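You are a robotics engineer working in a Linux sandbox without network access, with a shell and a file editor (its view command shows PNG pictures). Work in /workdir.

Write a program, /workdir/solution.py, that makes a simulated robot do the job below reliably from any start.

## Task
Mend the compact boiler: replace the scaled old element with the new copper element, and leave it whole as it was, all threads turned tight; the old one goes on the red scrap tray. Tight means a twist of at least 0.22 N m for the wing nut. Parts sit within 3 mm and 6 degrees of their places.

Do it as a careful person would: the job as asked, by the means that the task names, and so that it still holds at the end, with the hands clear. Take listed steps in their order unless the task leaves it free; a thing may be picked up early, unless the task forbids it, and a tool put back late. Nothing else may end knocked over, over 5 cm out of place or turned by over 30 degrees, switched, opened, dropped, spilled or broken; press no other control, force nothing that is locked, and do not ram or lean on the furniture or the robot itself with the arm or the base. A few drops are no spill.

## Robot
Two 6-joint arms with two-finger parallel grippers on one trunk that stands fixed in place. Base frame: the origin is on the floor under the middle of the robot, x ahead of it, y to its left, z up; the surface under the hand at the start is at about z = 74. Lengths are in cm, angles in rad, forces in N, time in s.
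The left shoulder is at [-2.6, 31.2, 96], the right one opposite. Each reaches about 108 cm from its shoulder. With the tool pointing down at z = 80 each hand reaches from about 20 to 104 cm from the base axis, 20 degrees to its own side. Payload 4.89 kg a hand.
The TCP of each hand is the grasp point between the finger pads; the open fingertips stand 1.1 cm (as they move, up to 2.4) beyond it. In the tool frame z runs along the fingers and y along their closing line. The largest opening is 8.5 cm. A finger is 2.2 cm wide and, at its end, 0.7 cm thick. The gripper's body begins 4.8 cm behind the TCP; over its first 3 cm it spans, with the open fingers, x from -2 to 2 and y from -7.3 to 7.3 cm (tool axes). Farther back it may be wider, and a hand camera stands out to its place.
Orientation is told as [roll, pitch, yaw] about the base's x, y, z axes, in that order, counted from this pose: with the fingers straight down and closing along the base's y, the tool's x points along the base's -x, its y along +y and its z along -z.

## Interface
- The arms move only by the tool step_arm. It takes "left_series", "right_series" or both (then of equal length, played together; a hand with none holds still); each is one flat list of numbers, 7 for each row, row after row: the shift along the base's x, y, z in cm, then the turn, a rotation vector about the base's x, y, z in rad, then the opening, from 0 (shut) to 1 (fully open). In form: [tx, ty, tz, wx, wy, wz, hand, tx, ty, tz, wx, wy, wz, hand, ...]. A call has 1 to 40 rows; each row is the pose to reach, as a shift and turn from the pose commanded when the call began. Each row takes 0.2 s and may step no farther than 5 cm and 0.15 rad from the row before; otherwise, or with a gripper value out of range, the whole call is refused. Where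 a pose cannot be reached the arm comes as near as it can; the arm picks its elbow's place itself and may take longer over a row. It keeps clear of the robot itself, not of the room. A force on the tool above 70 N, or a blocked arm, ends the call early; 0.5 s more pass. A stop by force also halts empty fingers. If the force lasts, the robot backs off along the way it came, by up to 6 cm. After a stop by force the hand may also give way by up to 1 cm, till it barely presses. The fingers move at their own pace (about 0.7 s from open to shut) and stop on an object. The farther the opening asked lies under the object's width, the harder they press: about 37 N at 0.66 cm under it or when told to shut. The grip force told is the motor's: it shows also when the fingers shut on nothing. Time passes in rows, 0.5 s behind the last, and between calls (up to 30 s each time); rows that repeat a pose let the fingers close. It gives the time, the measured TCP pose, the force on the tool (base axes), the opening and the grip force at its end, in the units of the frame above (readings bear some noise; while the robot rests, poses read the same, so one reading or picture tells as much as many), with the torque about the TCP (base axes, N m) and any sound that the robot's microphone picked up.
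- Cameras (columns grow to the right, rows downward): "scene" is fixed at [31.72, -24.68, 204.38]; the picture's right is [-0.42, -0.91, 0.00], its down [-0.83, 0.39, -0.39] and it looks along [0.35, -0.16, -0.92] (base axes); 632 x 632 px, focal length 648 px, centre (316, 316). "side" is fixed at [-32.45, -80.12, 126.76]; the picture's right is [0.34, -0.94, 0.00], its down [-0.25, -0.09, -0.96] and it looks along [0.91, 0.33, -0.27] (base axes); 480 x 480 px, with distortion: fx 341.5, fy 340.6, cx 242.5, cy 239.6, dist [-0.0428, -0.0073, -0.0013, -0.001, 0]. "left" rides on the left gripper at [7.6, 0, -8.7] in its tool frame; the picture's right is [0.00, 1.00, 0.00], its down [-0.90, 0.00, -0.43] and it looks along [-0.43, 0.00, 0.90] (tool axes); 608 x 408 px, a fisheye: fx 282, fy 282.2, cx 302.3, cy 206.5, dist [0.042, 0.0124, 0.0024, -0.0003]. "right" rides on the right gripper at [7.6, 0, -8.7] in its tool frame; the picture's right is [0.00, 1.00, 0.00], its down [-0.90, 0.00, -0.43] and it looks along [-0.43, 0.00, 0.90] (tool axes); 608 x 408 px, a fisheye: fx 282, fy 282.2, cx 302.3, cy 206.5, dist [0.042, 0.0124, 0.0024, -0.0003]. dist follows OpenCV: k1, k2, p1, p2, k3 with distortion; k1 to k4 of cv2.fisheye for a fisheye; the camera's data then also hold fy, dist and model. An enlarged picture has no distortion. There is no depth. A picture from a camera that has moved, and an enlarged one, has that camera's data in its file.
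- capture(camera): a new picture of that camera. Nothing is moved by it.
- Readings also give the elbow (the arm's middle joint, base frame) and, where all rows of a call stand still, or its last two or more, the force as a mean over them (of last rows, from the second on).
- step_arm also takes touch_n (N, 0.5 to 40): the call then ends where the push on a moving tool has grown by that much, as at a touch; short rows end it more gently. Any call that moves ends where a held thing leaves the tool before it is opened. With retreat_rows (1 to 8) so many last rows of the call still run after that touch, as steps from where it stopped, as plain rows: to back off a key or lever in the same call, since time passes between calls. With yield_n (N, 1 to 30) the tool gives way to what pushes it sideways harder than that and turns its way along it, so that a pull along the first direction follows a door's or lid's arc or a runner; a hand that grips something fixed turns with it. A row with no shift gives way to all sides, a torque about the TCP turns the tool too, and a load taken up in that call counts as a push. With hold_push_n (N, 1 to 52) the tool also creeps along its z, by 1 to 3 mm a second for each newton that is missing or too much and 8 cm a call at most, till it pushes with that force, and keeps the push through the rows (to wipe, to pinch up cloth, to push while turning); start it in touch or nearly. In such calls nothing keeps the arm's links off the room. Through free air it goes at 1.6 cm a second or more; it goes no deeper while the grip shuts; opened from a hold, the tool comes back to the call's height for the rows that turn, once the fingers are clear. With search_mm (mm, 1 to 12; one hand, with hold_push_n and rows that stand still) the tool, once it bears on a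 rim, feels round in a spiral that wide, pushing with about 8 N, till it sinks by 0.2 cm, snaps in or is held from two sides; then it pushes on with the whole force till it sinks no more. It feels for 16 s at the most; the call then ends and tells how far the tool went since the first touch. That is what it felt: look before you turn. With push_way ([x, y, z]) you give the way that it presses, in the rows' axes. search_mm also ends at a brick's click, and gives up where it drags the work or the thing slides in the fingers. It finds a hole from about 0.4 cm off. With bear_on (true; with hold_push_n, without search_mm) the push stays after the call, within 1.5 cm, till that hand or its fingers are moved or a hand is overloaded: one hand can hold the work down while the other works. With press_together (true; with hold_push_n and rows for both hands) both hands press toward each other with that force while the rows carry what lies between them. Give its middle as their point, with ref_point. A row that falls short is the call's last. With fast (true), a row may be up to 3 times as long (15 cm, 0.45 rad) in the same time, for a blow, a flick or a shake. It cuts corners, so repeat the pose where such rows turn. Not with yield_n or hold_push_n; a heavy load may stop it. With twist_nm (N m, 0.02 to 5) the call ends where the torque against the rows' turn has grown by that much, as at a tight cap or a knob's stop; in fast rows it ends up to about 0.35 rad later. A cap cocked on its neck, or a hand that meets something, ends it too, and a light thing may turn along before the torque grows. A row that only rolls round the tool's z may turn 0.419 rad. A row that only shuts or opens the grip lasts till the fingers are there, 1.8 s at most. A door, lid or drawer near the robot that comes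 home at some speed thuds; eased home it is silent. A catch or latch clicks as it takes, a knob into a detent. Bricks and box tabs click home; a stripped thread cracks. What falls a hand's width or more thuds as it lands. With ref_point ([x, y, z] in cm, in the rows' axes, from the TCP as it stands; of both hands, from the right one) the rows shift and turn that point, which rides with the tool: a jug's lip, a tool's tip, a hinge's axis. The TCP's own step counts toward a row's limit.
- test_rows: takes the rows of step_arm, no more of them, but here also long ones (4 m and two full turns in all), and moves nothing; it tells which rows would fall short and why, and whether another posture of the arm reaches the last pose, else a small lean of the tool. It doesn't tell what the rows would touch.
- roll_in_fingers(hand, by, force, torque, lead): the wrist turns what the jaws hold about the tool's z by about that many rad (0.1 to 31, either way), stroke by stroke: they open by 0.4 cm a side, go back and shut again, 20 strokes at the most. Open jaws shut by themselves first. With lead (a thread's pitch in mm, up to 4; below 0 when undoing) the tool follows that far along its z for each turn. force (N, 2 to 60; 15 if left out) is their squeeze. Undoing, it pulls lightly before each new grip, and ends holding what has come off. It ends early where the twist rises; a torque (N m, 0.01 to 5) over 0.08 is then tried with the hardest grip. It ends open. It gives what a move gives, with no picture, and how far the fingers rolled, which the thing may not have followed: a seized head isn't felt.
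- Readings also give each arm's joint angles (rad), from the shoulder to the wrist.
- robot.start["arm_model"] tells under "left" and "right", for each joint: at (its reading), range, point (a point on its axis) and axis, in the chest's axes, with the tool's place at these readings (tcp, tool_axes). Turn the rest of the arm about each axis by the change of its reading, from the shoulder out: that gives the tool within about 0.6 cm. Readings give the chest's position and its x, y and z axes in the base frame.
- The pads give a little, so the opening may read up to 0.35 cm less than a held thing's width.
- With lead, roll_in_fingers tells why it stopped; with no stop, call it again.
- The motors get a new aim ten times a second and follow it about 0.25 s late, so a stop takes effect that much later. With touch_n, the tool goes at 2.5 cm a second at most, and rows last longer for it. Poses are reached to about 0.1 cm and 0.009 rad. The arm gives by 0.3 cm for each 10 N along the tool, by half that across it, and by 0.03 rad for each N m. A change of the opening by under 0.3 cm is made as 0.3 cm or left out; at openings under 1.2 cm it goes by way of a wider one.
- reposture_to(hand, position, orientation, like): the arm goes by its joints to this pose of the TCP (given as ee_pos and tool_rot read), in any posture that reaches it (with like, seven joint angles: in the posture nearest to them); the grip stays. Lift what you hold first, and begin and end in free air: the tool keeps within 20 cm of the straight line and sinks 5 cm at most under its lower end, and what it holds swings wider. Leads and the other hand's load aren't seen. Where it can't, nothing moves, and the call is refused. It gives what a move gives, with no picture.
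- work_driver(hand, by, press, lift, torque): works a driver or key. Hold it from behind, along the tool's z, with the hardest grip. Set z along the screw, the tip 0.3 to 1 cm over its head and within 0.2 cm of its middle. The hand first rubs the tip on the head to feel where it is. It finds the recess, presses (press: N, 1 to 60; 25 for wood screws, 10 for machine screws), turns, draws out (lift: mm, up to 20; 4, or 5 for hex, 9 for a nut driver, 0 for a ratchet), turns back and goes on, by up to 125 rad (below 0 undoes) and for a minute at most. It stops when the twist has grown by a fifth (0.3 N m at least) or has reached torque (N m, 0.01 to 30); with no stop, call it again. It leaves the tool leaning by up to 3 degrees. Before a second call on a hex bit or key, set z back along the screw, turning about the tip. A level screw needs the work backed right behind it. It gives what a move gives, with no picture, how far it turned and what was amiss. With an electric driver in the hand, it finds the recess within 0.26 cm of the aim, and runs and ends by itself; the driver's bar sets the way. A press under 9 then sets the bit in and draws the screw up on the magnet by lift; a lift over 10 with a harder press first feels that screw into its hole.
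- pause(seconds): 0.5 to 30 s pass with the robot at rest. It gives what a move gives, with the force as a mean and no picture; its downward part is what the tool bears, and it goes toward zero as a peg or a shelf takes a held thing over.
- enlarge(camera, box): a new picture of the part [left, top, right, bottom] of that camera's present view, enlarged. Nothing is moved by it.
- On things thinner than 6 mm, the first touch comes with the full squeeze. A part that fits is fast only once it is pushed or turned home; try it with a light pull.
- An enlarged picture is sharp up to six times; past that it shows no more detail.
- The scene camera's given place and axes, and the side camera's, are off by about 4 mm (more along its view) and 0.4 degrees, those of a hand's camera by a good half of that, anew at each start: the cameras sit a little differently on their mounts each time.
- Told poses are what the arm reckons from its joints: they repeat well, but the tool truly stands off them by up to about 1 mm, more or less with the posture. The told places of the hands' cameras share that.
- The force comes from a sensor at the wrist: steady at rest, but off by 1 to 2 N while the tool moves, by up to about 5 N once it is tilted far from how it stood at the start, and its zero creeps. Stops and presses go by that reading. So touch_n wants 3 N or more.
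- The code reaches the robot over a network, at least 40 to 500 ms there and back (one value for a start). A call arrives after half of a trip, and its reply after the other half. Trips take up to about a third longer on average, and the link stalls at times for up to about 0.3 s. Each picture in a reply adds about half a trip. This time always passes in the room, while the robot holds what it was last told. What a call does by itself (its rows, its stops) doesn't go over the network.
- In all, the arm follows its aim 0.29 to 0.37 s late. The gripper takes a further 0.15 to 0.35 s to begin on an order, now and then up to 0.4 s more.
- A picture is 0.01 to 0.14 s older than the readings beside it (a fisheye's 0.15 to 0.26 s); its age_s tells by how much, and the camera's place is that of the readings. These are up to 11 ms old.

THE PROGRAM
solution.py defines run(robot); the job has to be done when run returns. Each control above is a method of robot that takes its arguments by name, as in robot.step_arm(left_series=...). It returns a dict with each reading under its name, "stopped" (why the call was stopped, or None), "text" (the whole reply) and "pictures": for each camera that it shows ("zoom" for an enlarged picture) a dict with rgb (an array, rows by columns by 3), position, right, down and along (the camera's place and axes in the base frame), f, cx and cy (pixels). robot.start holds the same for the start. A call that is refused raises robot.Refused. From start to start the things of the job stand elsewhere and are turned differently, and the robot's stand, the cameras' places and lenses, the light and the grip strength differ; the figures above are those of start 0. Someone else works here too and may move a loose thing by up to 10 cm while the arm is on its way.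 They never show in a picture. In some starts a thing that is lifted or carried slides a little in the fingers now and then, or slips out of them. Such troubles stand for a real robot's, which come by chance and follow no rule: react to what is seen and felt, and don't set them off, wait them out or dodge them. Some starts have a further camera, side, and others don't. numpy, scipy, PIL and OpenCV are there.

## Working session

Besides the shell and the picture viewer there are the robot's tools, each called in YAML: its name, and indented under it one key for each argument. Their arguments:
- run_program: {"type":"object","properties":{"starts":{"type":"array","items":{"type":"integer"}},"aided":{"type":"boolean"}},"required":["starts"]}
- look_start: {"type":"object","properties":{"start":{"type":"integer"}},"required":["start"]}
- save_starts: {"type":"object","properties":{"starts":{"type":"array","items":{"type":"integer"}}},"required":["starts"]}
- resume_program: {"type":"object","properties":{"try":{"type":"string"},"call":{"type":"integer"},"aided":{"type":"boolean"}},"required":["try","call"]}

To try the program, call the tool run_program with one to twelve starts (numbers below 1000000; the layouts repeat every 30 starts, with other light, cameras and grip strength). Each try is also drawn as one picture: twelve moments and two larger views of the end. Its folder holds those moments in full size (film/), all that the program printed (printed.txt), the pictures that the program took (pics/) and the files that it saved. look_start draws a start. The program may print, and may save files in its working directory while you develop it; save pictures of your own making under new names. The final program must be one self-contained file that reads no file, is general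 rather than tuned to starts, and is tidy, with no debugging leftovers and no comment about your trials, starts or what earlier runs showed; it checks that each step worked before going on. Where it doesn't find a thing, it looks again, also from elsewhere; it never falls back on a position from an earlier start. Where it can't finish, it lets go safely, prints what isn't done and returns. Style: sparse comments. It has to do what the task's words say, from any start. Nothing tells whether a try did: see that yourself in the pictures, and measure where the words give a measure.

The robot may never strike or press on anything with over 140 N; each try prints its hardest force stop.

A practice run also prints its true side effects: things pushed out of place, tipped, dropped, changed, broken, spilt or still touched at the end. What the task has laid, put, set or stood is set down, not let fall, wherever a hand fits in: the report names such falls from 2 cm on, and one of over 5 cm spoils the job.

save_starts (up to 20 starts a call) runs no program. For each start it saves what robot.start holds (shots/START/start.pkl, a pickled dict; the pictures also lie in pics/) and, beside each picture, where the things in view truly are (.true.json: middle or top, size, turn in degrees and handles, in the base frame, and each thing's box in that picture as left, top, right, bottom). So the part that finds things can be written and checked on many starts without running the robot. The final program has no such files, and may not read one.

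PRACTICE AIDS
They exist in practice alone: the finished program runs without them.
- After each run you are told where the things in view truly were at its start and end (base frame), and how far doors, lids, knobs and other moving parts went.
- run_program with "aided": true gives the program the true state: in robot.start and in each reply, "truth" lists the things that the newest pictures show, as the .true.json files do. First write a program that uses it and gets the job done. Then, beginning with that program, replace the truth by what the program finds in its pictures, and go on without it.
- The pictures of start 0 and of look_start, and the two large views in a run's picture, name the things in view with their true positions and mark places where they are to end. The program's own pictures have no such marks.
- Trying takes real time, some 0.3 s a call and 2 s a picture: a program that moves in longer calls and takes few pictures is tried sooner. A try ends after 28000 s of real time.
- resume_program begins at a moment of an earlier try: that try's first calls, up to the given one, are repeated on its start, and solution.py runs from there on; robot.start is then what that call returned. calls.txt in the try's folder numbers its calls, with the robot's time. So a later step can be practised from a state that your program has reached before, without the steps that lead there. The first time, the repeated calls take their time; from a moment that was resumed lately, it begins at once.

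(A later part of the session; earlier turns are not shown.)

```bash
cd /workdir && cat src/d_vision.py src/e_arm.py
```

```text
# ---------------------------------------------------------------- vision

MOUNT_SPREAD = np.array([0.3, 0.25, 0.35, 0.005, 0.005, 0.005])
SLOPES = 12


class View:
    """A picture with its camera; a hand camera's place is corrected by its arm's calibration."""

    def __init__(self, picture, arm=None):
        self.lens, self.arm, self.rgb = picture, arm, np.asarray(picture['rgb'])
        axes = np.array([picture[key] for key in ('right', 'down', 'along')], float).T
        left, _, right = np.linalg.svd(axes)
        self.told = pose(picture['position'], left @ right)
        self.tool = arm.pose if arm else np.eye(4)
        self.hand = [(fingers(round(arm.width, 1)), arm.pose)] if arm else []
        self.load = [(arm.part.shape, arm.pose @ arm.held)] if arm and arm.part else []
        self.fields = {}

    def mounted(self, mount):
        camera = pose(self.told[:3, 3], self.tool[:3, :3])
        return camera @ twist(mount) @ inv(camera) @ self.told

    @property
    def frame(self):
        return self.mounted(self.arm.mount) if self.arm else self.told

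    def project(self, points, frame=None):
        local = apply(inv(self.frame if frame is None else frame), points)
        return lens_pixels(self.lens, local)

    def contains(self, pixels, border=3):
        height, width = self.rgb.shape[:2]
        return ((pixels > border) & (pixels < (width - 1 - border, height - 1 - border))).all(axis=-1)

    def scale(self, point):
        """Pixels for each cm at this point."""
        return self.lens['f'] / max(apply(inv(self.frame), point)[2], 1.0)

    def field(self, level):
        """Squared colour gradient with doubled angle, at a level of the picture pyramid."""
        if level not in self.fields:
            image = np.log(self.rgb.astype(np.float32) + 14)
            for _ in range(level):
                image = cv2.pyrDown(image)
            image = cv2.GaussianBlur(image, (0, 0), 0.7 if level else 1.1)
            grey = image.mean(axis=2, keepdims=True)
            image = grey * 0.5 + (image - grey) * 1.5
            dx, dy = (cv2.Sobel(image, cv2.CV_32F, *order) / 8 for order in ((1, 0), (0, 1)))
            field = np.dstack([(dx * dx - dy * dy).sum(axis=2), (2 * dx * dy).sum(axis=2)])
            floor = max(0.012 ** 2, 6 * np.median(np.linalg.norm(field, axis=2)))
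            self.fields[level] = field / np.float32(floor)
        return self.fields[level]

    def votes(self, level, blur):
        """For each slope a picture of where such edges stand out, all stacked with gaps; hand and load are left out."""
        field = self.field(level)
        mask = np.ones(field.shape[:2], np.float32)
        for shape, T in self.hand + self.load:
            for corners in shape.corners:
                pixels = np.clip(self.project(apply(T, corners)) / 2 ** level, -4000, 4000).astype(np.int32)
                cv2.fillConvexPoly(mask, cv2.convexHull(pixels), 0)
        field = field * (cv2.erode(mask, None) / (np.linalg.norm(field, axis=2) + 2))[..., None]
        field = cv2.GaussianBlur(field, (0, 0), blur)
        layers = [np.maximum(field @ np.float32([math.cos(angle), math.sin(angle)]), -0.2)
                  for angle in np.arange(SLOPES) * 2 * math.pi / SLOPES]
        clutter = cv2.GaussianBlur(np.mean(layers, axis=0), (0, 0), 4 * blur)
        return np.vstack([np.pad(layer - clutter, ((0, len(layer)), (0, 0))) for layer in layers])

    def visible(self, shape, T, others=()):
        eye = self.frame[:3, 3]
        index = shape.edges(apply(inv(T), eye))
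        points = apply(T, shape.points[index])
        keep = self.contains(self.project(points))
        for other, place in [*others, *self.hand]:
            back = inv(place)
            keep[keep] = ~other.hides(apply(back, eye), apply(back, points[keep]))
        return index[keep]

    def exposure(self, shape, T, others):
        """The share of the shape's edges that are in the picture and behind nothing else."""
        facing = shape.edges(apply(inv(T), self.frame[:3, 3]))
        return shape.weights[self.visible(shape, T, others)].sum() / (shape.weights[facing].sum() + 1)

    def normals(self, points, ways):
        pixels = self.project(points)
        along = unit(self.project(points + 0.02 * ways) - pixels)
        return pixels, along[:, ::-1] * (1, -1)

    def match(self, pixels, normals, blur):
        """For each sample the offset to the edge across it and the trust in that, both soft by blur pixels."""
        level = int(np.clip(math.log2(max(blur / 2.5, 1)), 0, 3))
        size = 2 ** level
        span = math.ceil(2.5 * blur / size) + 2
        steps = np.arange(-span, span + 1)
        grid = pixels[:, None] / size + normals[:, None] * steps[:, None]
        field = cv2.remap(self.field(level), grid.astype(np.float32), None, cv2.INTER_LINEAR)
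        power = np.maximum((field * doubled(normals)[:, None]).sum(axis=2), 0)
        before, here, after = (np.sqrt(power[:, k:2 * span - 1 + k]) for k in range(3))
        peak = (here > before) & (here >= after)
        offsets = (steps[1:-1] + peak * 0.5 * (after - before) / np.maximum(2 * here - before - after, 1e-6)) * size
        votes = peak * here ** 2 / (here ** 2 + 1) * np.exp(-0.5 * (offsets / blur) ** 2)
        chosen = votes * np.sqrt(here)
        return (chosen * offsets).sum(axis=1) / (chosen.sum(axis=1) + 1e-9), votes.max(axis=1)


def lens_pixels(lens, local):
    x, y, z = np.moveaxis(local, -1, 0)
    k = lens.get('dist')
    if lens.get('model') == 'fisheye':
        radius = np.hypot(x, y) + 1e-9
        angle = np.arctan2(radius, z)
        gain = angle * np.polyval([*k[3::-1], 1], angle ** 2) / radius
    else:
        gain = 1 / np.maximum(z, 1e-3)
        if k is not None:
            square = np.minimum((x * x + y * y) * gain ** 2, 2)
            gain = gain * (1 + k[0] * square + k[1] * square ** 2)
    return np.stack([lens['cx'] + lens['f'] * gain * x, lens['cy'] + lens.get('fy', lens['f']) * gain * y], axis=-1)


def doubled(normals):
    return np.c_[normals[:, 0] ** 2 - normals[:, 1] ** 2, 2 * normals[:, 0] * normals[:, 1]]


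def twist(numbers):
    return pose(numbers[:3], rot(numbers[3:]))


def support(shape, T, views, others=(), strict=False):
    """The share of the expected edges that the pictures show.

    If strict, edges that fall together count once, and the weakest slope counts for half."""
    shares, weights = [0.0], [5.0]
    for view in views:
        index = view.visible(shape, T, others)
        if len(index):
            pixels, normals = view.normals(apply(T, shape.points[index]), shape.ways[index] @ T[:3, :3].T)
            trust = view.match(pixels, normals, max(1.0, 0.035 * view.scale(apply(T, shape.middle))))[1]
            lengths = shape.weights[index]
            if strict:
                size = shape.radius * view.scale(apply(T, shape.middle)) / 8.5
                crowd = np.exp(-((pixels[:, None] - pixels) ** 2).sum(axis=2) / size ** 2) * (normals @ normals.T) ** 2
                lengths = lengths * np.median(crowd @ lengths) / (crowd @ lengths)
            slopes = (normals @ circle(1, count=16).T) ** 4 * lengths[:, None]
            share, weakest = trust @ lengths / lengths.sum(), (trust @ slopes / (slopes.sum(axis=0) + 2)).min()
            shares.append(math.sqrt(share * weakest) if strict else share)
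            weights.append(lengths.sum())
    return np.average(shares, weights=weights)


def fit(shape, start, views, spread, reach, others=(), axes=None, calibrate=None):
    """Refines a pose on the edges within reach (cm). spread holds its six uncertainties in the given axes.

    With calibrate, that arm's camera mount is refined along with it."""
    axes = start if axes is None else axes
    rest = inv(axes) @ start
    mount = calibrate.mount.copy() if calibrate else np.zeros(6)
    numbers = np.r_[np.zeros(6), mount]
    sigma = np.r_[np.maximum(spread, 1e-5), MOUNT_SPREAD if calibrate else np.full(6, 1e-5)]
    free = np.flatnonzero(sigma > 2e-5)

    def pixels_at(view, points, values):
        frame = view.mounted(values[6:]) if calibrate and view.arm is calibrate else None
        return view.project(apply(axes @ twist(values[:6]) @ rest, points), frame)

    T, chosen = start, None
    softness = [*np.geomspace(max(reach / 2, 0.04), 0.04, 3 + int(3 * math.log2(max(reach / 0.08, 1)))), 0.03, 0.03]
    for step, soft in enumerate(softness):
        if step % 3 == 0:
            chosen = [view.visible(shape, T, others) for view in views]
        H, g = np.diag(sigma[free] ** -2.0), -numbers[free] / sigma[free] ** 2
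        for view, index in zip(views, chosen):
            if not len(index):
                continue
            points = shape.points[index]
            pixels, normals = view.normals(apply(T, points), shape.ways[index] @ T[:3, :3].T)
            blur = max(1.0, soft * view.scale(apply(T, shape.middle)))
            offsets, trust = view.match(pixels, normals, blur)
            J = np.array([((pixels_at(view, points, numbers + 1e-4 * np.eye(12)[k]) - pixels) * normals).sum(axis=1)
                          for k in free]) / 1e-4
            weight = trust * shape.weights[index] / (1.5 * blur) ** 2
            H, g = H + (J * weight) @ J.T, g + J @ (weight * offsets)
        numbers[free] += np.linalg.solve(H, g)
        T = axes @ twist(numbers[:6]) @ rest
        if calibrate:
            calibrate.mount = numbers[6:].copy()
    return T, support(shape, T, views, others)


def best(finds):
    return max(finds, key=lambda found: found[1])


def quadratic(points):
    terms = np.c_[np.ones(len(points)), points]
    return np.stack([terms[:, a] * terms[:, b] for a in range(4) for b in range(a, 4)], axis=1).astype(np.float32)


def search(shape, stances, places, step, views, count, crowd=3):
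    """So many of the best poses among all stances set at all places, which are at most a step apart."""
    scores = np.zeros((len(stances), len(places)), np.float32)
    for view in views:
        frame = view.frame
        extent = np.linalg.norm(places.mean(axis=0) - frame[:3, 3]) / 2.2
        tiles = np.unique((places - places.min(axis=0)) // extent, axis=0, return_inverse=True)[1].ravel()
        probes = np.array(list(itertools.product((-0.4, 0, 0.4), repeat=3))) * extent
        solver = np.linalg.pinv(quadratic(probes))
        for tile in range(tiles.max() + 1):
            members = np.flatnonzero(tiles == tile)
            middle = places[members].mean(axis=0)
            terms = quadratic(places[members] - middle)
            size = step * view.scale(apply(stances[0], shape.middle) + middle)
            level = int(np.clip(round(math.log2(max(size / 3, 1))), 0, 4))
            votes = view.votes(level, max(0.5, 0.3 * size / 2 ** level))
            for row, stance in enumerate(stances):
                index = shape.sketch((frame[:3, 3] - middle - stance[:3, 3]) @ stance[:3, :3])
                points = apply(stance, shape.points[index]) + middle
                ahead = points + 0.02 * shape.ways[index] @ stance[:3, :3].T
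                pixels = view.project(np.vstack([points + probes[:, None], ahead[None]]), frame) / 2 ** level
                along = unit(pixels[-1] - pixels[len(probes) // 2])
                layer = np.round(np.arctan2(-along[:, 0], along[:, 1]) / math.pi * SLOPES) % SLOPES
                pixels[..., 1] += layer * (len(votes) // SLOPES)
                spots = terms @ (solver @ pixels[:-1].reshape(len(probes), -1)).astype(np.float32)
                seen = cv2.remap(votes, spots.reshape(len(members), -1, 2), None, cv2.INTER_NEAREST)
                slopes = np.float32(circle(1, count=8)[:4] @ along.T) ** 4
                shares = slopes / (slopes.sum(axis=1, keepdims=True) + 4) @ seen.T
                scores[row, members] += shares.mean(axis=0) + shares.min(axis=0)
    found = []
    for column in np.argsort(-scores.max(axis=0))[:150 * count]:
        T = shifted(stances[scores[:, column].argmax()], places[column])
        near = [other for other in found if np.linalg.norm(apply(T - other, shape.middle)) < 7 * step]
        if len(near) < crowd and all(differ(T, other, 2.5 * step, 0.4) for other in near):
            found.append(T)
        if len(found) == count:
            break
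    return found


def grid(middle, span, step):
    steps = [np.arange(-round(half / step), round(half / step) + 1) * step for half in np.broadcast_to(span, 2)]
    return np.array([(x, y, 0) for x in steps[0] for y in steps[1]]) + middle
# ---------------------------------------------------------------- arms

WIDE, SPARE = 8.5, 0.4
Posture = collections.namedtuple('Posture', 'slack spin swing free joints')


def tool(position, yaw, leaning=np.zeros(3)):
    return pose(position, rot(leaning) @ rot(Z * yaw) @ DOWN)


def attitude(T):
    """Yaw and lean of a tool pose."""
    upright = T[:3, :3] @ DOWN
    return yaw_of(upright), lean(upright[:, 2])


def line(A, B, step, turn=0.14):
    distance, angle = gap(A, B)
    count = max(1, math.ceil(max(distance / step, angle / turn)))
    return [between(A, B, k / count) for k in range(1, count + 1)]


def strides(A, B):
    """The fewest rows from A to B; a pure roll may turn farther in one."""
    rolls = A[:3, 2] @ B[:3, 2] > math.cos(0.002) and gap(A, B)[0] < 0.09
    return line(A, B, 4.9, 0.41 if rolls else 0.145)


class Arm:
    """aim and jaw are what was last commanded; held is the pose of the gripped part in the tool frame."""

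    def __init__(self, robot, side):
        start = robot.start
        self.robot, self.side, self.sign = robot, side, 1 if side == 'left' else -1
        self.base = start['chest position'] + np.array(start['arm_model'][side]['point'][0]) @ start['chest axes']
        self.home = tool((32, 28 * self.sign, 122), 0)
        self.sounds = set()
        self.read(start)
        self.aim, self.jaw = self.pose, WIDE
        self.lens = start['pictures'][side]
        self.camera = inv(self.pose) @ View(self.lens).told
        self.mount, self.gauges = np.zeros(6), set()
        self.part = self.grip = self.held = None

    def read(self, reply):
        roll, pitch, yaw = reply[self.side + '_tool_rot']
        self.pose = pose(reply[self.side + '_ee_pos'], rot(Z * yaw) @ rot(Y * pitch) @ rot(X * roll) @ DOWN)
        self.force, self.torque = (np.array(reply[self.side + key]) for key in ('_ft_force', '_ft_torque'))
        self.width, self.text = reply[self.side + '_opening'], reply['text']
        self.sounds.update(re.findall(r'\w+', self.text.partition('heard:')[2].partition('\n')[0]))

    def posture(self, T):
        """For one tool pose or many: the reach to spare, the last and the first joint's angle, the wrist's joints."""
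        ahead = T[..., :3, 2]
        wrist = T[..., :3, 3] - 24.2 * ahead
        x, y, _ = np.moveaxis(wrist - self.base, -1, 0)
        swing = np.arctan2(y, x) + self.sign * np.arcsin(13.4 / np.maximum(np.hypot(x, y), 13.4))
        across = np.stack([-np.sin(swing), np.cos(swing), 0 * swing], axis=-1)
        link = np.cross(ahead, across)
        knuckle = wrist - 10 * unit(link)
        forearm = knuckle + self.sign * 13.4 * across
        slack = 81.69 - np.linalg.norm(forearm - self.base, axis=-1)
        spin = np.arctan2(-(link * T[..., :3, 1]).sum(-1), -(link * T[..., :3, 0]).sum(-1))
        free = (np.abs(spin) < 2.9) & (np.linalg.norm(link, axis=-1) > 0.4)
        return Posture(slack, spin, swing, free, (wrist, knuckle, forearm))

    def reaches(self, T):
        posture = self.posture(T)
        return posture.free and posture.slack > 0.5 * SPARE

    def eased(self, T):
        """The pose, leant towards the robot as far as is needed to reach it."""
        axis = unit(np.cross(T[:3, 3] - self.base, Z))
        for _ in range(12):
            lack = SPARE - self.posture(T).slack
            if lack <= 0:
                break
            T = turned(T, axis * (min(lack, 3) / 30 + 0.002), T[:3, 3])
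        return T

    def sweep(self, A, B):
        """Poses from A to B, turning the way round that the last joint can follow."""
        (yaw, leaning), (last_yaw, last_leaning) = attitude(A), attitude(B)
        first, last = self.posture(A), self.posture(B)
        turn = last.spin + last.swing - first.spin - first.swing
        turn += wrap(last_yaw - yaw - turn)
        count = 1 + int(max(gap(A, B)[0] / 3, (abs(turn) + np.linalg.norm(last_leaning - leaning)) / 0.13))
        return [tool(A[:3, 3] + (B - A)[:3, 3] * share, yaw + turn * share, leaning + (last_leaning - leaning) * share)
                for share in np.linspace(0, 1, count + 1)]

    def body(self, T, opening, loaded=True):
        joints = [(JOINT, pose(place)) for place in self.posture(T).joints]
        load = [(self.part.shape, T @ self.held)] if self.part and loaded else []
        return [*load, (fingers(round(opening, 1)), T), (WRIST, T), *joints]

    def play(self, rows, **options):
        """Runs rows of pose and opening, and tells whether they were cut short."""
        rows = [(T, jaw) for (A, _), (B, jaw) in zip([(self.aim, 0), *rows], rows) for T in strides(A, B)]
        for first in range(0, len(rows), 40):
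            series, last = [], np.zeros(3)
            for T, jaw in rows[first:first + 40]:
                turn = rotvec(T[:3, :3] @ self.aim[:3, :3].T)
                last = min(turn, turn - 2 * math.pi * unit(turn), key=lambda way: np.linalg.norm(way - last))
                series += [*(T - self.aim)[:3, 3], *last, jaw / WIDE]
            reply = self.robot.step_arm(**{self.side + '_series': [float(number) for number in series]}, **options)
            self.read(reply)
            short = bool(reply['stopped']) or 'out of reach' in self.text or 'would meet' in self.text
            self.aim, self.jaw = self.pose if short or 'hold_push_n' in options else T, jaw
            if self.part and jaw == 0 and (self.width < 0.6 * self.grip.width or 'left the' in self.text):
                self.drop()
            if short:
                return True
        return False

    def drop(self):
        part, self.part = self.part, None
        part.T, part.seen = self.pose @ self.held, False
        raise Trouble(f'the {part.name} slipped out of the fingers')

    def follow(self, poses, step=3.0, jaw=None, hold=1, **options):
        rows = []
        for A, B in zip([self.aim, *poses], poses):
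            rows += line(A, B, step)
        return self.play([(T, self.jaw if jaw is None else jaw) for T in rows + rows[-1:] * hold], **options)

    def go(self, goal, step=3.0, **options):
        return self.follow([self.eased(T) for T in line(self.aim, goal, step)], step * 1.01, **options)

    def nudge(self, shift, step=0.5, **options):
        return self.go(shifted(self.aim, shift), step, **options)

    def approach(self, goals, step=0.5, **options):
        """Goes from goal to goal, each time making up for what the arm has fallen short."""
        for goal in goals:
            self.aim = self.pose
            if self.go(goal, step, hold=0, **options):
                return True
        return False

    def set_jaw(self, opening):
        self.play([(self.aim, opening)])

    def preview(self, T):
        """A view that tells what the open hand's camera would have in sight at this pose."""
        view = View(self.lens)
        view.told, view.hand = T @ self.camera, [(fingers(WIDE), T)]
        return view

    def look(self, points):
        """A picture from where the hand is, enlarged round these points."""
        pixels = lens_pixels(self.lens, apply(inv(self.pose @ self.camera), points))
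        size = np.array(self.lens['rgb'].shape[1::-1])
        low, high = np.clip(pixels.min(axis=0), 0, size), np.clip(pixels.max(axis=0), 0, size)
        side = max(100, (high - low).max() + 30)
        if side > 360:
            return View(self.robot.capture(camera=self.side)['pictures'][self.side], self)
        corner = np.clip((low + high - side) / 2, 0, size - side)
        box = [int(edge) for edge in (*corner, *(corner + side))]
        return View(self.robot.enlarge(camera=self.side, box=box)['pictures']['zoom'], self)
```

```bash
cd /workdir && cat src/f_things.py; cat dev/hooks.py
```

```text
# ---------------------------------------------------------------- things

# A grip that costs MAKESHIFT or more only serves to right a part that has fallen over.
Grip = collections.namedtuple('Grip', 'pose width opening cost')
# stops are the heights over the place at which the hand halts; play is how far over it a first touch may come.
Place = collections.namedtuple('Place', 'base pose stops play cost')
Way = collections.namedtuple('Way', 'arm grip place')
NUT_GAP, HUB, MAKESHIFT, ROUGH = 2.8, 1.47, 0.3, 2.0
QUARTER = math.pi / 2
ROUND = np.arange(24) * math.pi / 12
BOTH, ACROSS = (0, math.pi), (-QUARTER, QUARTER)
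SIDEWAYS = np.roll(np.eye(3), 1, axis=0)


def swings(least, most, step):
    return sorted({sign * angle for angle in np.arange(least, most + 0.01, step) for sign in (1, -1)}, key=abs)


def grips(contact, depth, width, opening, yaws, tilts=(0,), cost=0.0):
    """The pads close on the contact pose along its y, and the fingertips reach past it by the depth."""
    return [Grip(contact @ flat(0, 0, 0, yaw) @ pose(R=rot(Y * angle) @ DOWN) @ flat(0, 0, depth - fingertip(width)),
                 width, opening, cost) for yaw in yaws for angle in tilts]


def thermostat_grips():
    found = grips(flat(0, 0, 1.0), 1.5, 4.0, 5.4, ROUND, swings(0, 0.6, 0.15))
    found += grips(flat(0, 0, 1.0), 0.9, 4.0, 5.4, ROUND, swings(0, 2.6, 0.2), 0.25)
    for yaw in ROUND:
        found += grips(flat(0, 0, 0, yaw) @ pose((1.2, 0, 1.0), SIDEWAYS), 0.6, 1.97, 3.4, BOTH, cost=0.8)
    for height in -2.2, -6.0:
        found += grips(flat(0, 0, height), 0.5, 0.6, 2.2, ROUND, swings(0.9, 3.0, 0.35), 0.6 - height / 10)
    return found


def nut_grips():
    found = [grip for angle in swings(0, 0.2, 0.1)
             for grip in grips(flat(0, 0, 0.6 + abs(angle)), 0.35, HUB, NUT_GAP, ACROSS, (angle,))]
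    found += grips(flat(0, 0, 0.55), 0.3, HUB, 2.4, ACROSS, swings(0.4, 3.0, 0.26), 0.3)
    for depth, roll in itertools.product((0.5, 0.3, 0.12), (0, -0.33, 0.33)):
        found += grips(flat(0, 0, 1.6, roll), depth, 3.5, 4.5, BOTH, swings(0, 3.0, 0.175), 1.0 - depth + abs(roll))
    for y in -1.3, 1.3:
        found += grips(flat(0, y, 1.5), 0.35, 0.36, 1.6, ACROSS, swings(0, 3.0, 0.26), 1.0)
    return found


def frame_grips():
    found = grips(flat(0, 0, 0.8), 0.55, 5.6, 7.0, ACROSS)
    for y in -4.5, 0, 4.5:
        found += grips(flat(0, y, 0.7), 0.4, 5.6, 7.0, ACROSS, swings(0, math.pi, math.pi / 10), 0.5)
    return found


def element_grips():
    found = grips(flat(0, 0, 2.1), 1.25, 2.16, 3.6, ROUND, swings(0, 0.15, 0.15))
    found += grips(flat(0, 0, 2.15), 0.8, 2.16, 3.6, ROUND, swings(0, 0.6, 0.15), 0.15)
    for quarter in range(4):
        side = flat(0, 0, 0, quarter * QUARTER)
        found += grips(side @ pose((4.9 if quarter % 2 else 2.7, 0, 0.25), SIDEWAYS), 1.0, 0.5, 2.6, BOTH,
                       swings(0, 0.9, 0.15), 0.3)
    for height in -4.5, -6.6:
        found += grips(flat(0, 0, height), 1.8, 6.7, WIDE, BOTH, swings(1.0, 3.1, 0.15), 0.6)
        for y in -2.9, 2.9:
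            found += grips(flat(0, y, height), 1.0, 3.46, 5.2, ACROSS, swings(1.0, 3.1, 0.15), 0.6)
    for x in -1.35, 1.35:
        for contact in pose((x, 0, -8.82), rot(X * QUARTER)), flat(x, -2.95, -4.8), flat(x, 2.95, -4.8):
            found += grips(contact, 0.8, 0.76, 1.9, ROUND, swings(0.7, 2.5, 0.22), 1.2)
    return found


def tumbled(period, step=0.31):
    """Rotations that cover all ways in which a thing can lie."""
    return [rot(Z * way) @ rot(Y * angle) @ rot(Z * spin) for angle in np.linspace(0, math.pi, 11)
            for way in np.linspace(0, 2 * math.pi, max(1, round(2 * math.pi * math.sin(angle) / step)), False)
            for spin in np.linspace(0, period, max(1, round(period / step)), False)]


class Thing:
    """T is its pose in the base frame; seen tells whether it is believed to be there, fixed that it is not loose.

    least is the share of its edges that a picture has to show. It repeats after a turn by period, 0 if it is round.
    It belongs in its seats and waits at its spots."""

    def __init__(self, name, shape, least, period=math.pi, fixed=False):
        self.name, self.shape, self.least, self.period = name, shape, least, period
        self.T, self.seen, self.fixed, self.leniency = None, True, fixed, 1.0
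        self.seats, self.spots, self.turns = [], [], (0,)
        self.attitudes = self.usual = [rot(Z * yaw) for yaw in np.arange(0, period + 0.01, 0.12)]

    def points(self):
        return apply(self.T, self.shape.hull)

    def middle(self):
        return apply(self.T, self.shape.middle)

    def centred(self, R):
        return pose(-R @ self.shape.middle, R)

    def standing(self, R):
        """The pose in which it rests on the origin."""
        return shifted(self.centred(R), -Z * apply(self.centred(R), self.shape.hull)[:, 2].min())

    def adopt(self, T):
        """Takes over the pose, or that one of its look-alikes which is nearest to the last."""
        spin = heading((inv(self.T) @ T)[:, 0])
        self.T = T @ flat(0, 0, 0, (wrap(spin, self.period) if self.period else 0) - spin)

    def sockets(self):
        return [place for place in self.seats + self.spots if place.stops[1:]]

    def seated(self):
        seat = place_under(self.T, self.seats)
        if not seat:
            return False
        height = (self.T - site(seat))[2, 3]
        return abs(height) < seat.play and not differ(self.T, shifted(site(seat), Z * height), 0.6, 0.2)


class Part(Thing):
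    """Set down on one of its sides, it is on the way to being upright. It may lean by sway when it is lifted."""

    def __init__(self, name, shape, least, ways, fastening=None, period=math.pi, sway=0.0, sides=()):
        super().__init__(name, shape, least, period)
        self.grips, self.fastening, self.sway, self.sides, self.misses = ways, fastening, sway, sides, []
        self.usual = self.usual + [rot(Z * yaw) @ R @ rot(Z * spin) for R in sides if tilt(R)
                                   for spin in {0, period / 2} for yaw in np.arange(0, 2 * math.pi, 0.16)]
        self.attitudes = self.usual + tumbled(period)

    def lift(self, T):
        """How far it has to rise straight up from this pose to be free."""
        place = place_under(T, self.sockets())
        return max(3.0, place.stops[0] - (T - site(place))[2, 3] if place else 0)

    def rough_grips(self):
        """Level pinches across the part as it lies, to get it out of a corner."""
        points, found = apply(self.T, self.shape.probes), []
        spread = self.shape.radius / 3
        upper = points[np.argsort(-points[:, 2])]
        for point in upper[np.unique(upper[:, :2] // spread, axis=0, return_index=True)[1]]:
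            for yaw, angle in itertools.product(ROUND, swings(0, 0.6, 0.2)):
                tip = max(point[2] - 1.5, points[:, 2].min() + 0.25 + 1.15 * math.sin(abs(angle)))
                hand = flat(*point[:2], tip, yaw) @ pose(R=rot(Y * angle) @ DOWN)
                x, y, z = apply(inv(hand), points).T
                y = y[(np.abs(x) < 1.0) & (z < -0.2) & (z > -3.8)]
                if len(y) > 8 and np.ptp(y) < 7:
                    hand = hand @ flat(0, (y.min() + y.max()) / 2, -fingertip(np.ptp(y)))
                    found.append(Grip(inv(self.T) @ hand, np.ptp(y), np.ptp(y) + 1.2, ROUGH + 20 / len(y) + 0.2 * np.ptp(y)))
        return found


def resting(base, spots, height, yaws, stance=np.eye(4), cost=0.0):
    return [Place(base, flat(x, y, height, yaw) @ stance, (2.5,), 0.7, cost + 0.05 * rank)
            for rank, (x, y) in enumerate(spots) for yaw in yaws]


def seats(base, y, height, yaws, stops, play, cost=0.0):
    """All turns but the first have that cost."""
    return [Place(base, flat(0, y, height, yaw), stops, play, cost * bool(yaw)) for yaw in yaws]


def site(place):
    return place.base.T @ place.pose


def place_under(T, places):
    near = [place for place in places if np.linalg.norm((site(place) - T)[:2, 3]) < 1.5]
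    return min(near, key=lambda place: gap(site(place), T)[1], default=None)


def among(place, places):
    return any(place is other for other in places)

# ================================================================ development hooks
import pickle, sys, time, traceback
np.set_printoptions(precision=2, suppress=True, linewidth=220)
_LOG = open('log.txt', 'w'); _REC = []; _S = dict(call=0, t=0, truth={}, job=None)
def _log(*a): print(f"[{_S['call']:4d} {_S['t']:6.1f}]", *a, file=_LOG, flush=True)
_NAMES = {'cover': 'service cover', 'thermostat': 'stem thermostat', 'left wing nut': 'wing nut', 'right wing nut': 'wing nut', 'clamp frame': 'clamp frame',
          'old element': 'scaled old element', 'new element': 'new copper element', 'scrap tray': 'scrap tray', 'boiler': 'compact boiler'}
class _Robot:
    def __init__(s, r): s.r = r; s.start = r.start; s.Refused = r.Refused; s.note(r.start)
    def note(s, rep):
        _S['t'] = rep.get('t', _S['t'])
        if rep.get('truth') is not None: _S['truth'] = rep['truth']
    def __getattr__(s, name):
        def call(**kw):
            rep = getattr(s.r, name)(**kw); _S['call'] += 1; s.note(rep)
            for p in (rep.get('pictures') or {}).values(): p['call'] = _S['pic'] = _S.get('pic', -1) + 1
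            if name == 'step_arm':
                side = 'left' if 'left_series' in kw else 'right'; ser = kw[side + '_series']; job = _S['job']
                B = inv(job.board.T) if job and job.board.T is not None else np.eye(4)
                ex = [l for l in rep['text'].split('\n') if not l.startswith(('t:', 'left_', 'right_', 'chest', 'left joints', 'right joints'))]
                _log(f"   {side[0]} n={len(ser)//7} {({k: v for k, v in kw.items() if 'series' not in k}) or ''} p={apply(B, rep[side+'_ee_pos'])} r={np.array(rep[side+'_tool_rot'])}",
                     f"f={np.array(rep[side+'_ft_force'])} tz={rep[side+'_ft_torque'][2]} w={rep[side+'_opening']} g={rep[side+'_grasp_force']}", ' | '.join(ex).replace("; the commanded pose now lies on the row's line, as far along as the tool got", '')[:260])
            return rep
        return call
def _vs(thing, T):
    c = [t for t in _S['truth'] or [] if t['name'] == _NAMES.get(thing.name) and 'centre' in t]
    if not c: return ''
    m = apply(T, thing.shape.middle); t = min(c, key=lambda t: np.linalg.norm(t['centre'] - m))
    return f"ERR {m - t['centre']} yaw {math.degrees(wrap(yaw_of(T) - math.radians(t['yaw'] + 90), math.pi)):.1f} tilt {math.degrees(tilt(T)):.1f}/{t.get('tilt')}"
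_fit = fit; _LAST = []; _PICS = {}
def _names(): return {id(v): k for k, v in globals().items() if isinstance(v, Shape)}
def _vrec(v): return dict(call=v.lens.get('call'), tool=v.tool, width=v.width, mount=v.arm.mount.copy() if v.arm else None, lens=v.lens)
def fit(shape, start, views, spread, reach, others=(), axes=None, calibrate=None):
    T, seen = _fit(shape, start, views, spread, reach, others, axes, calibrate)
    names = _names()
    _LAST.append(dict(shape=names[id(shape)], start=start, T=T, seen=seen, spread=spread, reach=reach, axes=axes, others=[(names[id(s)], P) for s, P in others], views=[_vrec(v) for v in views]))
    return T, seen
_vinit = View.__init__
def _vi(s, picture, arm=None): _vinit(s, picture, arm); s.width = arm.width if arm else None
View.__init__ = _vi
_OUT = open('fits.pkl', 'wb')
def _keep(r, kind, thing, job):
    r = dict(r, kind=kind, name=thing.name, truth=_S['truth'], call=_S['call'], board=job.board.T)
    r['views'] = [dict(v, lens=dict(v['lens'], rgb=cv2.imencode('.png', np.asarray(v['lens']['rgb']))[1] if kind in ('scan', 'measure') else None)) for v in r['views']]
    pickle.dump(r, _OUT); _OUT.flush()
def _wrap(name, who):
    f = getattr(Job, name)
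    def g(s, *a, **k):
        del _LAST[:]; thing = who(s, *a)
        try: return f(s, *a, **k)
        finally:
            if _LAST:
                r = _LAST[-1] if name == 'calibrate' else max(_LAST, key=lambda r: r['seen']); _keep(r, name, thing, s)
                L = inv(s.board.T) @ r['T']; d = (r['T'] - _LAST[0]['start'])[:3, 3]
                _log(f"{name} {thing.name}: seen {r['seen']:.2f} at {L[:3,3]} yaw {math.degrees(yaw_of(L)):.1f} moved {d} {_vs(thing, r['T'])}", np.r_[s.arm.mount[:3], 100 * s.arm.mount[3:]] if name == 'calibrate' else '')
            else: _log(name, thing.name, 'hidden')
            del _LAST[:]
    setattr(Job, name, g)
_wrap('check', lambda s, t, *a: t); _wrap('check_grip', lambda s: s.arm.part); _wrap('calibrate', lambda s: s.boiler)
_matches = Job.matches
def _m(s, thing, starts, views, *a):
    del _LAST[:]; t = time.process_time(); finds = _matches(s, thing, starts, views, *a); kind = 'scan' if len(views) == 1 else 'measure'
    if finds: _keep(dict(_LAST[0], T=finds[0][0], seen=finds[0][1]), kind, thing, s)
    _log(kind, thing.name, f'cpu {time.process_time() - t:.0f}', ' | '.join(f"{x:.2f} {apply(inv(s.board.T) @ T, thing.shape.middle)} t{tilt(T):.2f}" for T, x in finds[:4]), _vs(thing, finds[0][0]) if finds else '')
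    del _LAST[:]; return finds
Job.matches = _m
def _say(name):
    f = getattr(Job, name)
    def g(s, *a, **k):
        _log('>>', name, *[x.name if isinstance(x, Thing) else (x.base.name, x.pose[:3, 3], round(tilt(x.pose), 2)) if isinstance(x, Place) else (x.width, x.cost) if isinstance(x, Grip) else '' for x in a])
        r = f(s, *a, **k)
        if name == 'lower': _log('<<', name, r, 'height', round(s.height_over(a[0]), 2), _vs(s.arm.part, s.arm.pose @ s.arm.held))
        return r
    setattr(Job, name, g)
for _n in ('pick', 'put', 'lower', 'press', 'unscrew', 'tighten', 'locate', 'let_go', 'shove'):
    if hasattr(Job, _n): _say(_n)
_jinit = Job.__init__
def _ji(s, robot): _S['job'] = s; _jinit(s, robot)
Job.__init__ = _ji
_print = print
class _Limit(Exception): pass
def print(*a, **k):
    if 'file' not in k: _log('PRINT', *a); a = (f"[{_S['call']} {_S['t']}]", *a)
    _print(*a, **k)
    if 'file' not in k and 'Trying again' in str(a):
        _S['troubles'] = _S.get('troubles', 0) + 1 + 2 * ('not found' in str(a))
        if _S['troubles'] > _MAXTROUBLE: raise _Limit()
_MAXTROUBLE = 8
_run = run
def run(robot):
    try: _run(_Robot(robot))
    except _Limit: _print('dev limit')
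    except Exception: _print(traceback.format_exc()[-900:])
```

```bash
cd /workdir && cat src/g_work.py
```

```text
# ---------------------------------------------------------------- seeing and moving at the bench

SIDES = (0, -1.2, 1.2)
STEREO = ((-1, 1), (0, 2), (0, -2), (1.2, 2.6), (-1.2, -2.6), (0, 0.9), (0, -0.9))


class Bench:
    def __init__(self, robot):
        self.robot = robot
        self.arms = [Arm(robot, 'left'), Arm(robot, 'right')]
        self.arm, self.doubts = None, set()
        self.board, self.boiler = Thing('board', BOARD, 0.3, fixed=True), Thing('boiler', BOILER, 0.38, fixed=True)
        self.tube, self.tray = Thing('tube', SOCKET, 0.5, 0, fixed=True), Thing('scrap tray', TRAY, 0.33)
        self.cover = Part('cover', COVER, 0.28, grips(flat(0, 0, 7.5), 0.6, 2.6, 5.0, ACROSS), 'snap', sway=4.5)
        self.cover.seats = seats(self.boiler, 0, 89.4, BOTH, (7.6, 1.3), 0.6, 0.4)
        self.cover.spots = [*resting(self.board, [(-16, 24), (-16, 27)], BOARD_TOP, BOTH),
                            *resting(self.board, [(-14, -50)], TABLE_TOP, BOTH, cost=1.0)]
        self.thermostat = Part('thermostat', THERMOSTAT, 0.46, thermostat_grips(), 'snap', 0,
                               sides=[rot(Y * QUARTER), rot(Y * 1.36), rot(Y * 1.8)])
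        self.thermostat.spots = seats(self.tube, 0, 0, ROUND, (9.6, 8.3), 0.6)
        self.nuts = [Part(f'{side} wing nut', NUT, 0.54, nut_grips(), 'thread',
                          sides=[np.eye(3), *(rot(Y * angle) @ rot(Z * roll) for angle in (0.5, QUARTER) for roll in (-0.33, 0.33))])
                     for side in ('left', 'right')]
        for nut, y in zip(self.nuts, (STUD, -STUD)):
            nut.turns = np.arange(-4, 4) * math.pi / 8
            nut.seats = seats(self.boiler, y, NUT_SEAT, ROUND, (3.3, 1.8), 1.1)
            nut.spots = resting(self.boiler, [(-8.8, 5.3), (-8.8, 2.0)], BOILER_TOP, ACROSS)
        self.frame = Part('clamp frame', FRAME, 0.35, frame_grips(), sway=3.0, sides=[np.eye(3), rot(Y * 0.3)])
        self.frame.seats = seats(self.boiler, 0, 90.8, BOTH, (3.5, 2.1), 0.45, 0.4)
        self.frame.spots = resting(self.boiler, [(-8.8, -8.6)], BOILER_TOP, BOTH)
        self.old, self.new = (Part(f'{age} element', ELEMENT, 0.3, element_grips(),
                                   sides=[np.eye(3), rot(Y * 1.38), rot(Y * 1.8)])
                              for age in ('old', 'new'))
        for element in self.old, self.new:
            element.seats = seats(self.boiler, 0, BOILER_TOP, BOTH, (11.5, 2.2, 0.9), 0.7)
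            element.spots = resting(self.board, [(-10.5, -23.5), (-13, -22.5), (-9, -22)], BOARD_TOP + 9.2, ROUND[::2])
        self.thermostat.seats = seats(self.old, 0, 3.05, ROUND, (9.6, 8.3), 1.0, 0.2)
        self.scrap = resting(self.tray, [(0, 0), (-2.5, -1.5)], 9.6, ROUND[::2])
        self.parts = [self.cover, self.thermostat, *self.nuts, self.frame, self.old, self.new]

    def beds(self, part, R):
        """Level places at which the part can be set down in this attitude."""
        grounds = [(self.board, [(-11, -23), (10, -26), (-14, 22)], BOARD_TOP),
                   (self.board, [(-12, -46), (-12, -55)], TABLE_TOP), (self.tray, [(0, 0)], 0.4)]
        if part in self.nuts:
            grounds = [(self.boiler, [(-9.3, 5), (-9.3, 2), (-9.3, -1)], BOILER_TOP)]
        if part is self.frame:
            grounds = [(self.boiler, [(-10.5, -8.3)], BOILER_TOP)]
        return [place for base, spots, height in grounds for spin in (BOTH if part.period else ROUND)
                for more in ((0, 0.5, 1.0) if part in self.nuts else (0,))
                for place in resting(base, spots, height + more, ROUND[::2], part.standing(R @ rot(Z * spin)), more)]

    def scenery(self, *skipped):
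        """Shapes and poses of all that is known, but for the skipped things."""
        if self.arm and self.arm.part:
            self.arm.part.T = self.arm.pose @ self.arm.held
        things = [thing for thing in (self.board, self.boiler, self.tray, *self.parts)
                  if thing.T is not None and thing not in skipped]
        return [(TRAY_WALLS if thing is self.tray else thing.shape, thing.T) for thing in things] + [(ROOM, self.board.T)]

    def room(self, arm, T, opening):
        return clearance(arm.body(T, opening), self.scenery(arm.part))

    def use(self, arm):
        if arm is not self.arm:
            self.withdraw()
            self.arm = arm
        if BOILER not in arm.gauges and not (arm.gauges and self.cover.fixed):
            self.calibrate()

    def turn_to(self, point, margin):
        """Changes to the other arm if that one reaches the point better by the margin."""
        if not self.arm.part:
            self.use(max(self.arms, key=lambda arm: min(arm.posture(tool(point, 0)).slack, 1) + margin * (arm is self.arm)))

    def withdraw(self):
        if self.arm:
            self.travel(self.arm.home)

    def travel(self, goal, opening=WIDE):
        """Up, across at the lowest height that is clear, and down to the goal."""
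        arm = self.arm
        arm.aim = start = arm.pose
        jaw = 0 if arm.part else opening
        for rise in np.arange(0, 30, 1.0):
            height = max(start[2, 3], goal[2, 3]) + rise
            up, over = (shifted(T, Z * (height - T[2, 3])) for T in (start, goal))
            across = [arm.eased(T) for T in arm.sweep(up, over)]
            if all(self.room(arm, T, max(jaw, arm.width)) > 1.2 for T in across):
                break
        else:
            raise Trouble('there is no clear way for the hand')
        rising, sinking = ([arm.eased(T) for T in line(A, B, 3.0)] for A, B in ((start, up), (over, goal)))
        if arm.follow([*rising, *across, across[-1], *sinking], 3.5, jaw):
            raise Trouble('the hand was stopped on its way')

    def viewpoint(self, point, distance, turn):
        """A pose with the camera before the point and the hand turned by that much from straight ahead, if any."""
        arm = self.arm
        out, sight = point - arm.base, unit(Z - (0.35 + 0.045 * arm.part.shape.radius) * Y) if arm.part else Z
        for leaning, more in sorted(itertools.product(np.arange(0, 1.05, 0.1), (0, 4, 8, 14)), key=lambda c: c[0] + c[1] / 20):
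            T = tool(point, heading(out) + turn, unit(np.cross(out, Z)) * leaning)
            T = shifted(T, point - apply(T @ arm.camera, sight * (distance + more)))
            if arm.reaches(T) and self.room(arm, T, arm.width if arm.part else WIDE) > 2.8:
                return T
        return None

    def face(self, point, distance, turn):
        T = self.viewpoint(point, distance, turn)
        if T is not None:
            self.travel(T)
        return T is not None

    def calibrate(self):
        """Finds the boiler and the hand camera's true place from three sides."""
        arm, shut = self.arm, self.cover.fixed
        shape, others = (SHUT_BOILER, []) if shut else (BOILER, self.scenery(self.boiler))
        views = [arm.look(apply(self.boiler.T, box(-12, 11, -11.5, 11.5, 89, 93))) for turn in (-1.3, 0, 1.3)
                 if self.face(apply(self.boiler.T, (-1, 0, 92)), 30 if shut else 23, turn)]
        stances = [self.boiler.centred(rot(Z * (yaw_of(self.boiler.T) + yaw))) for yaw in swings(0, 0.6, 0.04)]
        starts = search(shape, stances, grid(self.boiler.middle(), 11, 0.3), 0.6, views, 6)
        T, _ = best(fit(shape, T, views, [1, 1, 0, 0, 0, 0.04], 1.0, others) for T in [self.boiler.T, *starts])
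        T, seen = fit(shape, T, views, [0.5, 0.5, 0, 0, 0, 0.02], 0.6, others, calibrate=arm)
        if seen < 0.33:
            raise Trouble('the boiler is not seen')
        self.move_boiler(T)
        arm.gauges.add(shape)

    def move_boiler(self, T):
        for part in self.parts:
            if part.fixed:
                part.T = T @ inv(self.boiler.T) @ part.T
        self.boiler.T, self.boiler.seen = T, True
        if self.tube.T is None or differ(self.board.T, T, 0.8, 0.04):
            self.board.T, self.tube.T = T, T @ pose(TUBE)

    def check(self, thing, reach=0.6):
        """Looks from where the hand is, and takes over the thing's pose if it shows there."""
        points = apply(thing.T, box(-12, 7, -11.5, 11.5, 90, 91)) if thing is self.boiler else thing.points()
        view, middle = self.arm.look(points), thing.middle()
        others = self.scenery(thing, self.board if thing is self.tube else None)
        if view.exposure(thing.shape, thing.T, others) < 0.12:
            return thing.seen
        finds = []
        for size in reach, 2 * reach:
            finds += [fit(thing.shape, turned(thing.T, Z * turn, middle), [view], [size, size, 0, 0, 0, 0.15], size,
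                          others, pose(middle)) for turn in thing.turns]
            T, seen = best(finds)
            if seen > thing.least + 0.15:
                break
        thing.seen = seen > thing.least * thing.leniency
        if thing.seen and thing is self.boiler:
            self.move_boiler(T)
        elif thing.seen:
            thing.adopt(T)
        return thing.seen

    def check_grip(self):
        """Measures how the part sits in the fingers."""
        arm, part = self.arm, self.arm.part
        others = self.scenery(part)
        view, pads = arm.look(part.points()), arm.pose @ flat(0, 0, 1.5)
        starts = [turned(shifted(part.T, -Z * slide), pads[:3, 1] * angle, pads[:3, 3])
                  for angle in swings(0, 0.9, 0.3) for slide in (0, 0.6)]
        for tried in starts[:2], starts:
            T, seen = best(fit(part.shape, start, [view], [0.4, 0.05, 0.4, 0.02, 0.12, 0.12], 0.6, others, pads)
                           for start in tried)
            if seen > part.least + 0.15:
                break
        else:
            T, seen = best([(T, seen), *(fit(part.shape, T @ flat(0, 0, 0, turn), [view], [0.3] * 3 + [0.1] * 3, 0.6, others)
                                         for turn in swings(0, 0.3, 0.15))])
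        if seen > part.least:
            part.adopt(T)
            arm.held = inv(arm.pose) @ part.T

    def ground(self, points, thing):
        """The points, each set on whatever lies uppermost at its place."""
        heights = [shape.top(apply(inv(T), points)) + T[2, 3] for shape, T in self.scenery(thing, *self.parts)[:-1]]
        return np.c_[points[:, :2], np.clip(np.max(heights, axis=0), TABLE_TOP, BOILER_TOP)]

    def matches(self, thing, starts, views, freedom):
        """The poses to which the pictures draw these starts, rated, the best first."""
        shape, others = thing.shape, self.scenery(thing, *(part for part in self.parts if not part.seen))
        twins = [apply(T, shape.middle) for other, T in others if other is shape]
        finds = []
        for T in starts:
            for reach in shape.radius / 4, shape.radius / 10:
                T, _ = fit(shape, T, views, [reach, reach, freedom * reach, *[0.2 * isinstance(thing, Part)] * 2, 0.2],
                           reach, others, pose(apply(T, shape.middle)))
            if all(np.linalg.norm(apply(T, shape.middle) - twin) > 0.75 * shape.radius for twin in twins):
                contact = min(clearance([(shape, T)], others[:-1]), apply(T, shape.hull)[:, 2].min() - TABLE_TOP)
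                unlikely = 0 if place_under(T, thing.sockets()) else max(-0.4 - contact, contact - 1.2, 0) * freedom
                exposed = min(1, *(view.exposure(shape, T, others) / 0.35 for view in views))
                finds.append((T, support(shape, T, views, others, True) * exposed / (1 + unlikely)))
        return sorted(finds, key=lambda found: -found[1])

    def measure(self, thing, guess):
        """Looks closely from two sides, and takes over the thing's pose if it shows there."""
        shape, step = thing.shape, thing.shape.radius / 11
        middle = apply(guess, shape.middle)
        pairs = [[self.viewpoint(middle, 15 + 1.3 * shape.radius, turn) for turn in pair] for pair in STEREO]
        pairs = [pair for pair in pairs if all(T is not None for T in pair)]
        others = self.scenery(thing)

        def exposure(pair):
            return min(0.8, *(self.arm.preview(T).exposure(shape, guess, others) for T in pair))

        views = []
        for T in max(pairs, key=lambda pair: round(4 * exposure(pair)), default=()):
            self.travel(T)
            views.append(self.arm.look(middle + (shape.radius + 1.5) * np.vstack([np.eye(3), -np.eye(3)])))
        if not views:
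            return False
        places = np.vstack([grid(middle + Z * step * level, 5 * step, step) for level in range(-6, 7)])
        starts = search(shape, [thing.centred(R) for R in thing.attitudes], places, step, views, 12, 12)
        for T, seen in self.matches(thing, [guess, *starts], views, 1.0)[:1]:
            if seen > 0.9 * thing.least:
                T = turned(T, -lean(T[:3, 2]) * (tilt(T) < 0.04), T[:3, 3])
                points = apply(T, shape.hull)
                height = (points - self.ground(points, thing))[:, 2].min()
                thing.adopt(shifted(T, -Z * height * (abs(height) < 0.25)))
                thing.seen = True
        return thing.seen

    def scan(self, thing, middle, turn, guesses):
        """Searches the ground round about the middle, and looks closer at the best finds."""
        shape, step = thing.shape, thing.shape.radius / 11
        places, fine = (self.ground(grid(middle, 10 + shape.radius, size), thing) for size in (step, max(step / 2.5, 0.2)))
        centre = self.ground(grid(middle, 12, 1.0), thing).mean(axis=0)
        self.turn_to(centre + 12 * Z, 8)
        if not self.face(centre + 3 * Z, 31, turn):
            return False
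        view = self.arm.look(np.vstack([places, places + Z * shape.radius]))
        starts = [T for attitudes, ground, count in ((thing.usual, fine, 12), (thing.attitudes, places, 24))
                  for T in search(shape, [thing.standing(R) for R in attitudes], ground, step, [view], count, count / 4)]
        finds = [T for T, seen in self.matches(thing, [*guesses, *starts], [view], 0.5) if seen > 0.85 * thing.least]
        elsewhere = [T for T in finds if np.linalg.norm(apply(T - finds[0], shape.middle)) > shape.radius]
        return any(self.measure(thing, T) for T in finds[:1] + elsewhere[:1])

    def spot(self, thing, turn):
        """Looks whether a thing is still where it was."""
        self.turn_to(thing.middle() + 12 * Z, 8)
        return self.face(thing.middle(), 17 + thing.shape.radius, turn) and self.check(thing, 1.0)

    def comb(self, thing):
        """Looks round where a loose thing was, from several sides, and then all over the bench."""
        middle = thing.middle()
        guesses = [thing.T, *(site(place) for place in [place_under(thing.T, thing.sockets())] if place)]
        tiles = apply(self.board.T, [(x, y, 0) for x in (-12, 10) for y in (-54, -32, -10, 12, 34)])
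        tiles = sorted(tiles, key=lambda tile: np.linalg.norm((tile - middle)[:2]))
        for area in [*((middle, turn) for turn in (0, -1.8, 1.8)), *((tile, 0) for tile in tiles)]:
            if self.scan(thing, *area, guesses):
                thing.fixed = thing.seated()
                break

    def locate(self, thing):
        thing.seen, before = False, thing.T
        if thing in (self.boiler, self.tube):
            self.calibrate()
        if not (thing.seen or thing.fixed and any(self.spot(thing, turn) for turn in SIDES) or thing is self.tube):
            self.comb(thing)
        if not differ(before, thing.T, 0.5, 0.1):
            thing.leniency = max(0.6, 0.85 * thing.leniency)
        if not thing.seen:
            raise Trouble(f'the {thing.name} was not found')

    def way_out(self, arm, T, opening, obstacles):
        """The room round the open hand at a grip, and a shift after which it can rise freely."""
        def room(shift):
            return clearance(arm.body(shifted(T, shift), opening, False), obstacles, 0.8)

        here, back = room(0), -T[:3, 2]
        for out in (4 * back, 5 * unit(back + Z), 4 * Z, 7.5 * back) if here > -0.1 else ():
            path = [*(out * share for share in (0.25, 0.5, 0.75, 1)), *(out + Z * rise for rise in (2, 4, 7, 11))]
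            if all(room(shift) > min(here, 0.5) - 0.1 for shift in path):
                return here, out
        return -1, 4 * back

    def plan(self, part, places, onward=(), rough=False, supposed=None):
        """The arm, grip and place that suit best for bringing the part to one of the places, if any do.

        With lists of onward places, it has to be possible to bring it on to one of those."""
        held = self.arm.part is part and supposed is None
        ways = [self.arm.grip._replace(pose=inv(self.arm.held))] if held else part.rough_grips() if rough else part.grips
        ways = [grip for grip in ways if places and not (grip.cost >= MAKESHIFT and places[0].stops[1:])]
        if not ways:
            return None
        poses = np.array([grip.pose for grip in ways])
        goals, others = np.array([site(place) for place in places]), self.scenery(part)
        start, prices = part.T if supposed is None else supposed, np.array([place.cost for place in places])
        loose = [(other.shape, other.T) for other in self.parts if other is not part and not other.fixed]

        def strain(arm, hands, lift):
            low, high = arm.posture(hands), arm.posture(flat(0, 0, lift) @ hands)
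            leaning = np.arccos(np.clip(-hands[:, 2, 2], -1, 1))
            cost = leaning + 0.5 * leaning ** 2 + 0.1 * np.abs(low.spin) + 0.4 * np.maximum(1 - high.slack, 0)
            able = low.free & (high.slack > -part.sway) & (leaning < 1.62)
            return np.where(able & (np.min([joint[:, 2] for joint in low.joints], axis=0) > TABLE_TOP + 5), cost, np.inf)

        @functools.cache
        def fits(index):
            sunk = places[index].stops[1:]
            path = [(part.shape, shifted(goals[index], Z * height)) for height in ((0, 3, 6) if sunk else (0.8, 4))]
            return clearance(path, loose if sunk else others) > 0.4

        @functools.cache
        def leads_on(index):
            return not onward or any(self.plan(part, more, supposed=goals[index]) for more in onward)

        options = []
        for arm in [self.arm] if held else self.arms:
            costs = np.zeros(1) if held else strain(arm, start @ poses, part.lift(start)) + 0.3 * (arm is not self.arm)
            for way in np.flatnonzero(costs < np.inf):
                grip = ways[way]
                missed = sum(np.all(np.less(gap(grip.pose, miss), (1.0, 0.4))) for miss in part.misses)
                totals = strain(arm, goals @ grip.pose, places[0].stops[0]) + prices
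                options.append((totals + costs[way] + grip.cost + 0.5 * missed, arm, grip))
        found, least = None, np.inf
        for totals, arm, grip in sorted(options, key=lambda option: option[0].min()):
            if totals.min() >= least:
                break
            tight = 0.8 if held else self.way_out(arm, start @ grip.pose, grip.opening, [(part.shape, start), *others])[0]
            order = itertools.takewhile(lambda index: totals[index] + 0.4 * (0.8 - tight) < least, np.argsort(totals))
            for index in itertools.islice(filter(fits, order), (200 if held else 25) * (tight > 0.03)):
                room = self.way_out(arm, goals[index] @ grip.pose, grip.opening, [(part.shape, goals[index]), *others])[0]
                cost = totals[index] + 0.4 * (0.8 - min(tight, room))
                if room > (-0.1 if held else 0.05) and cost < least and leads_on(index):
                    found, least = Way(arm, grip, places[index]), cost - 0.05
                    if onward or supposed is not None:
                        return found
        return found
```

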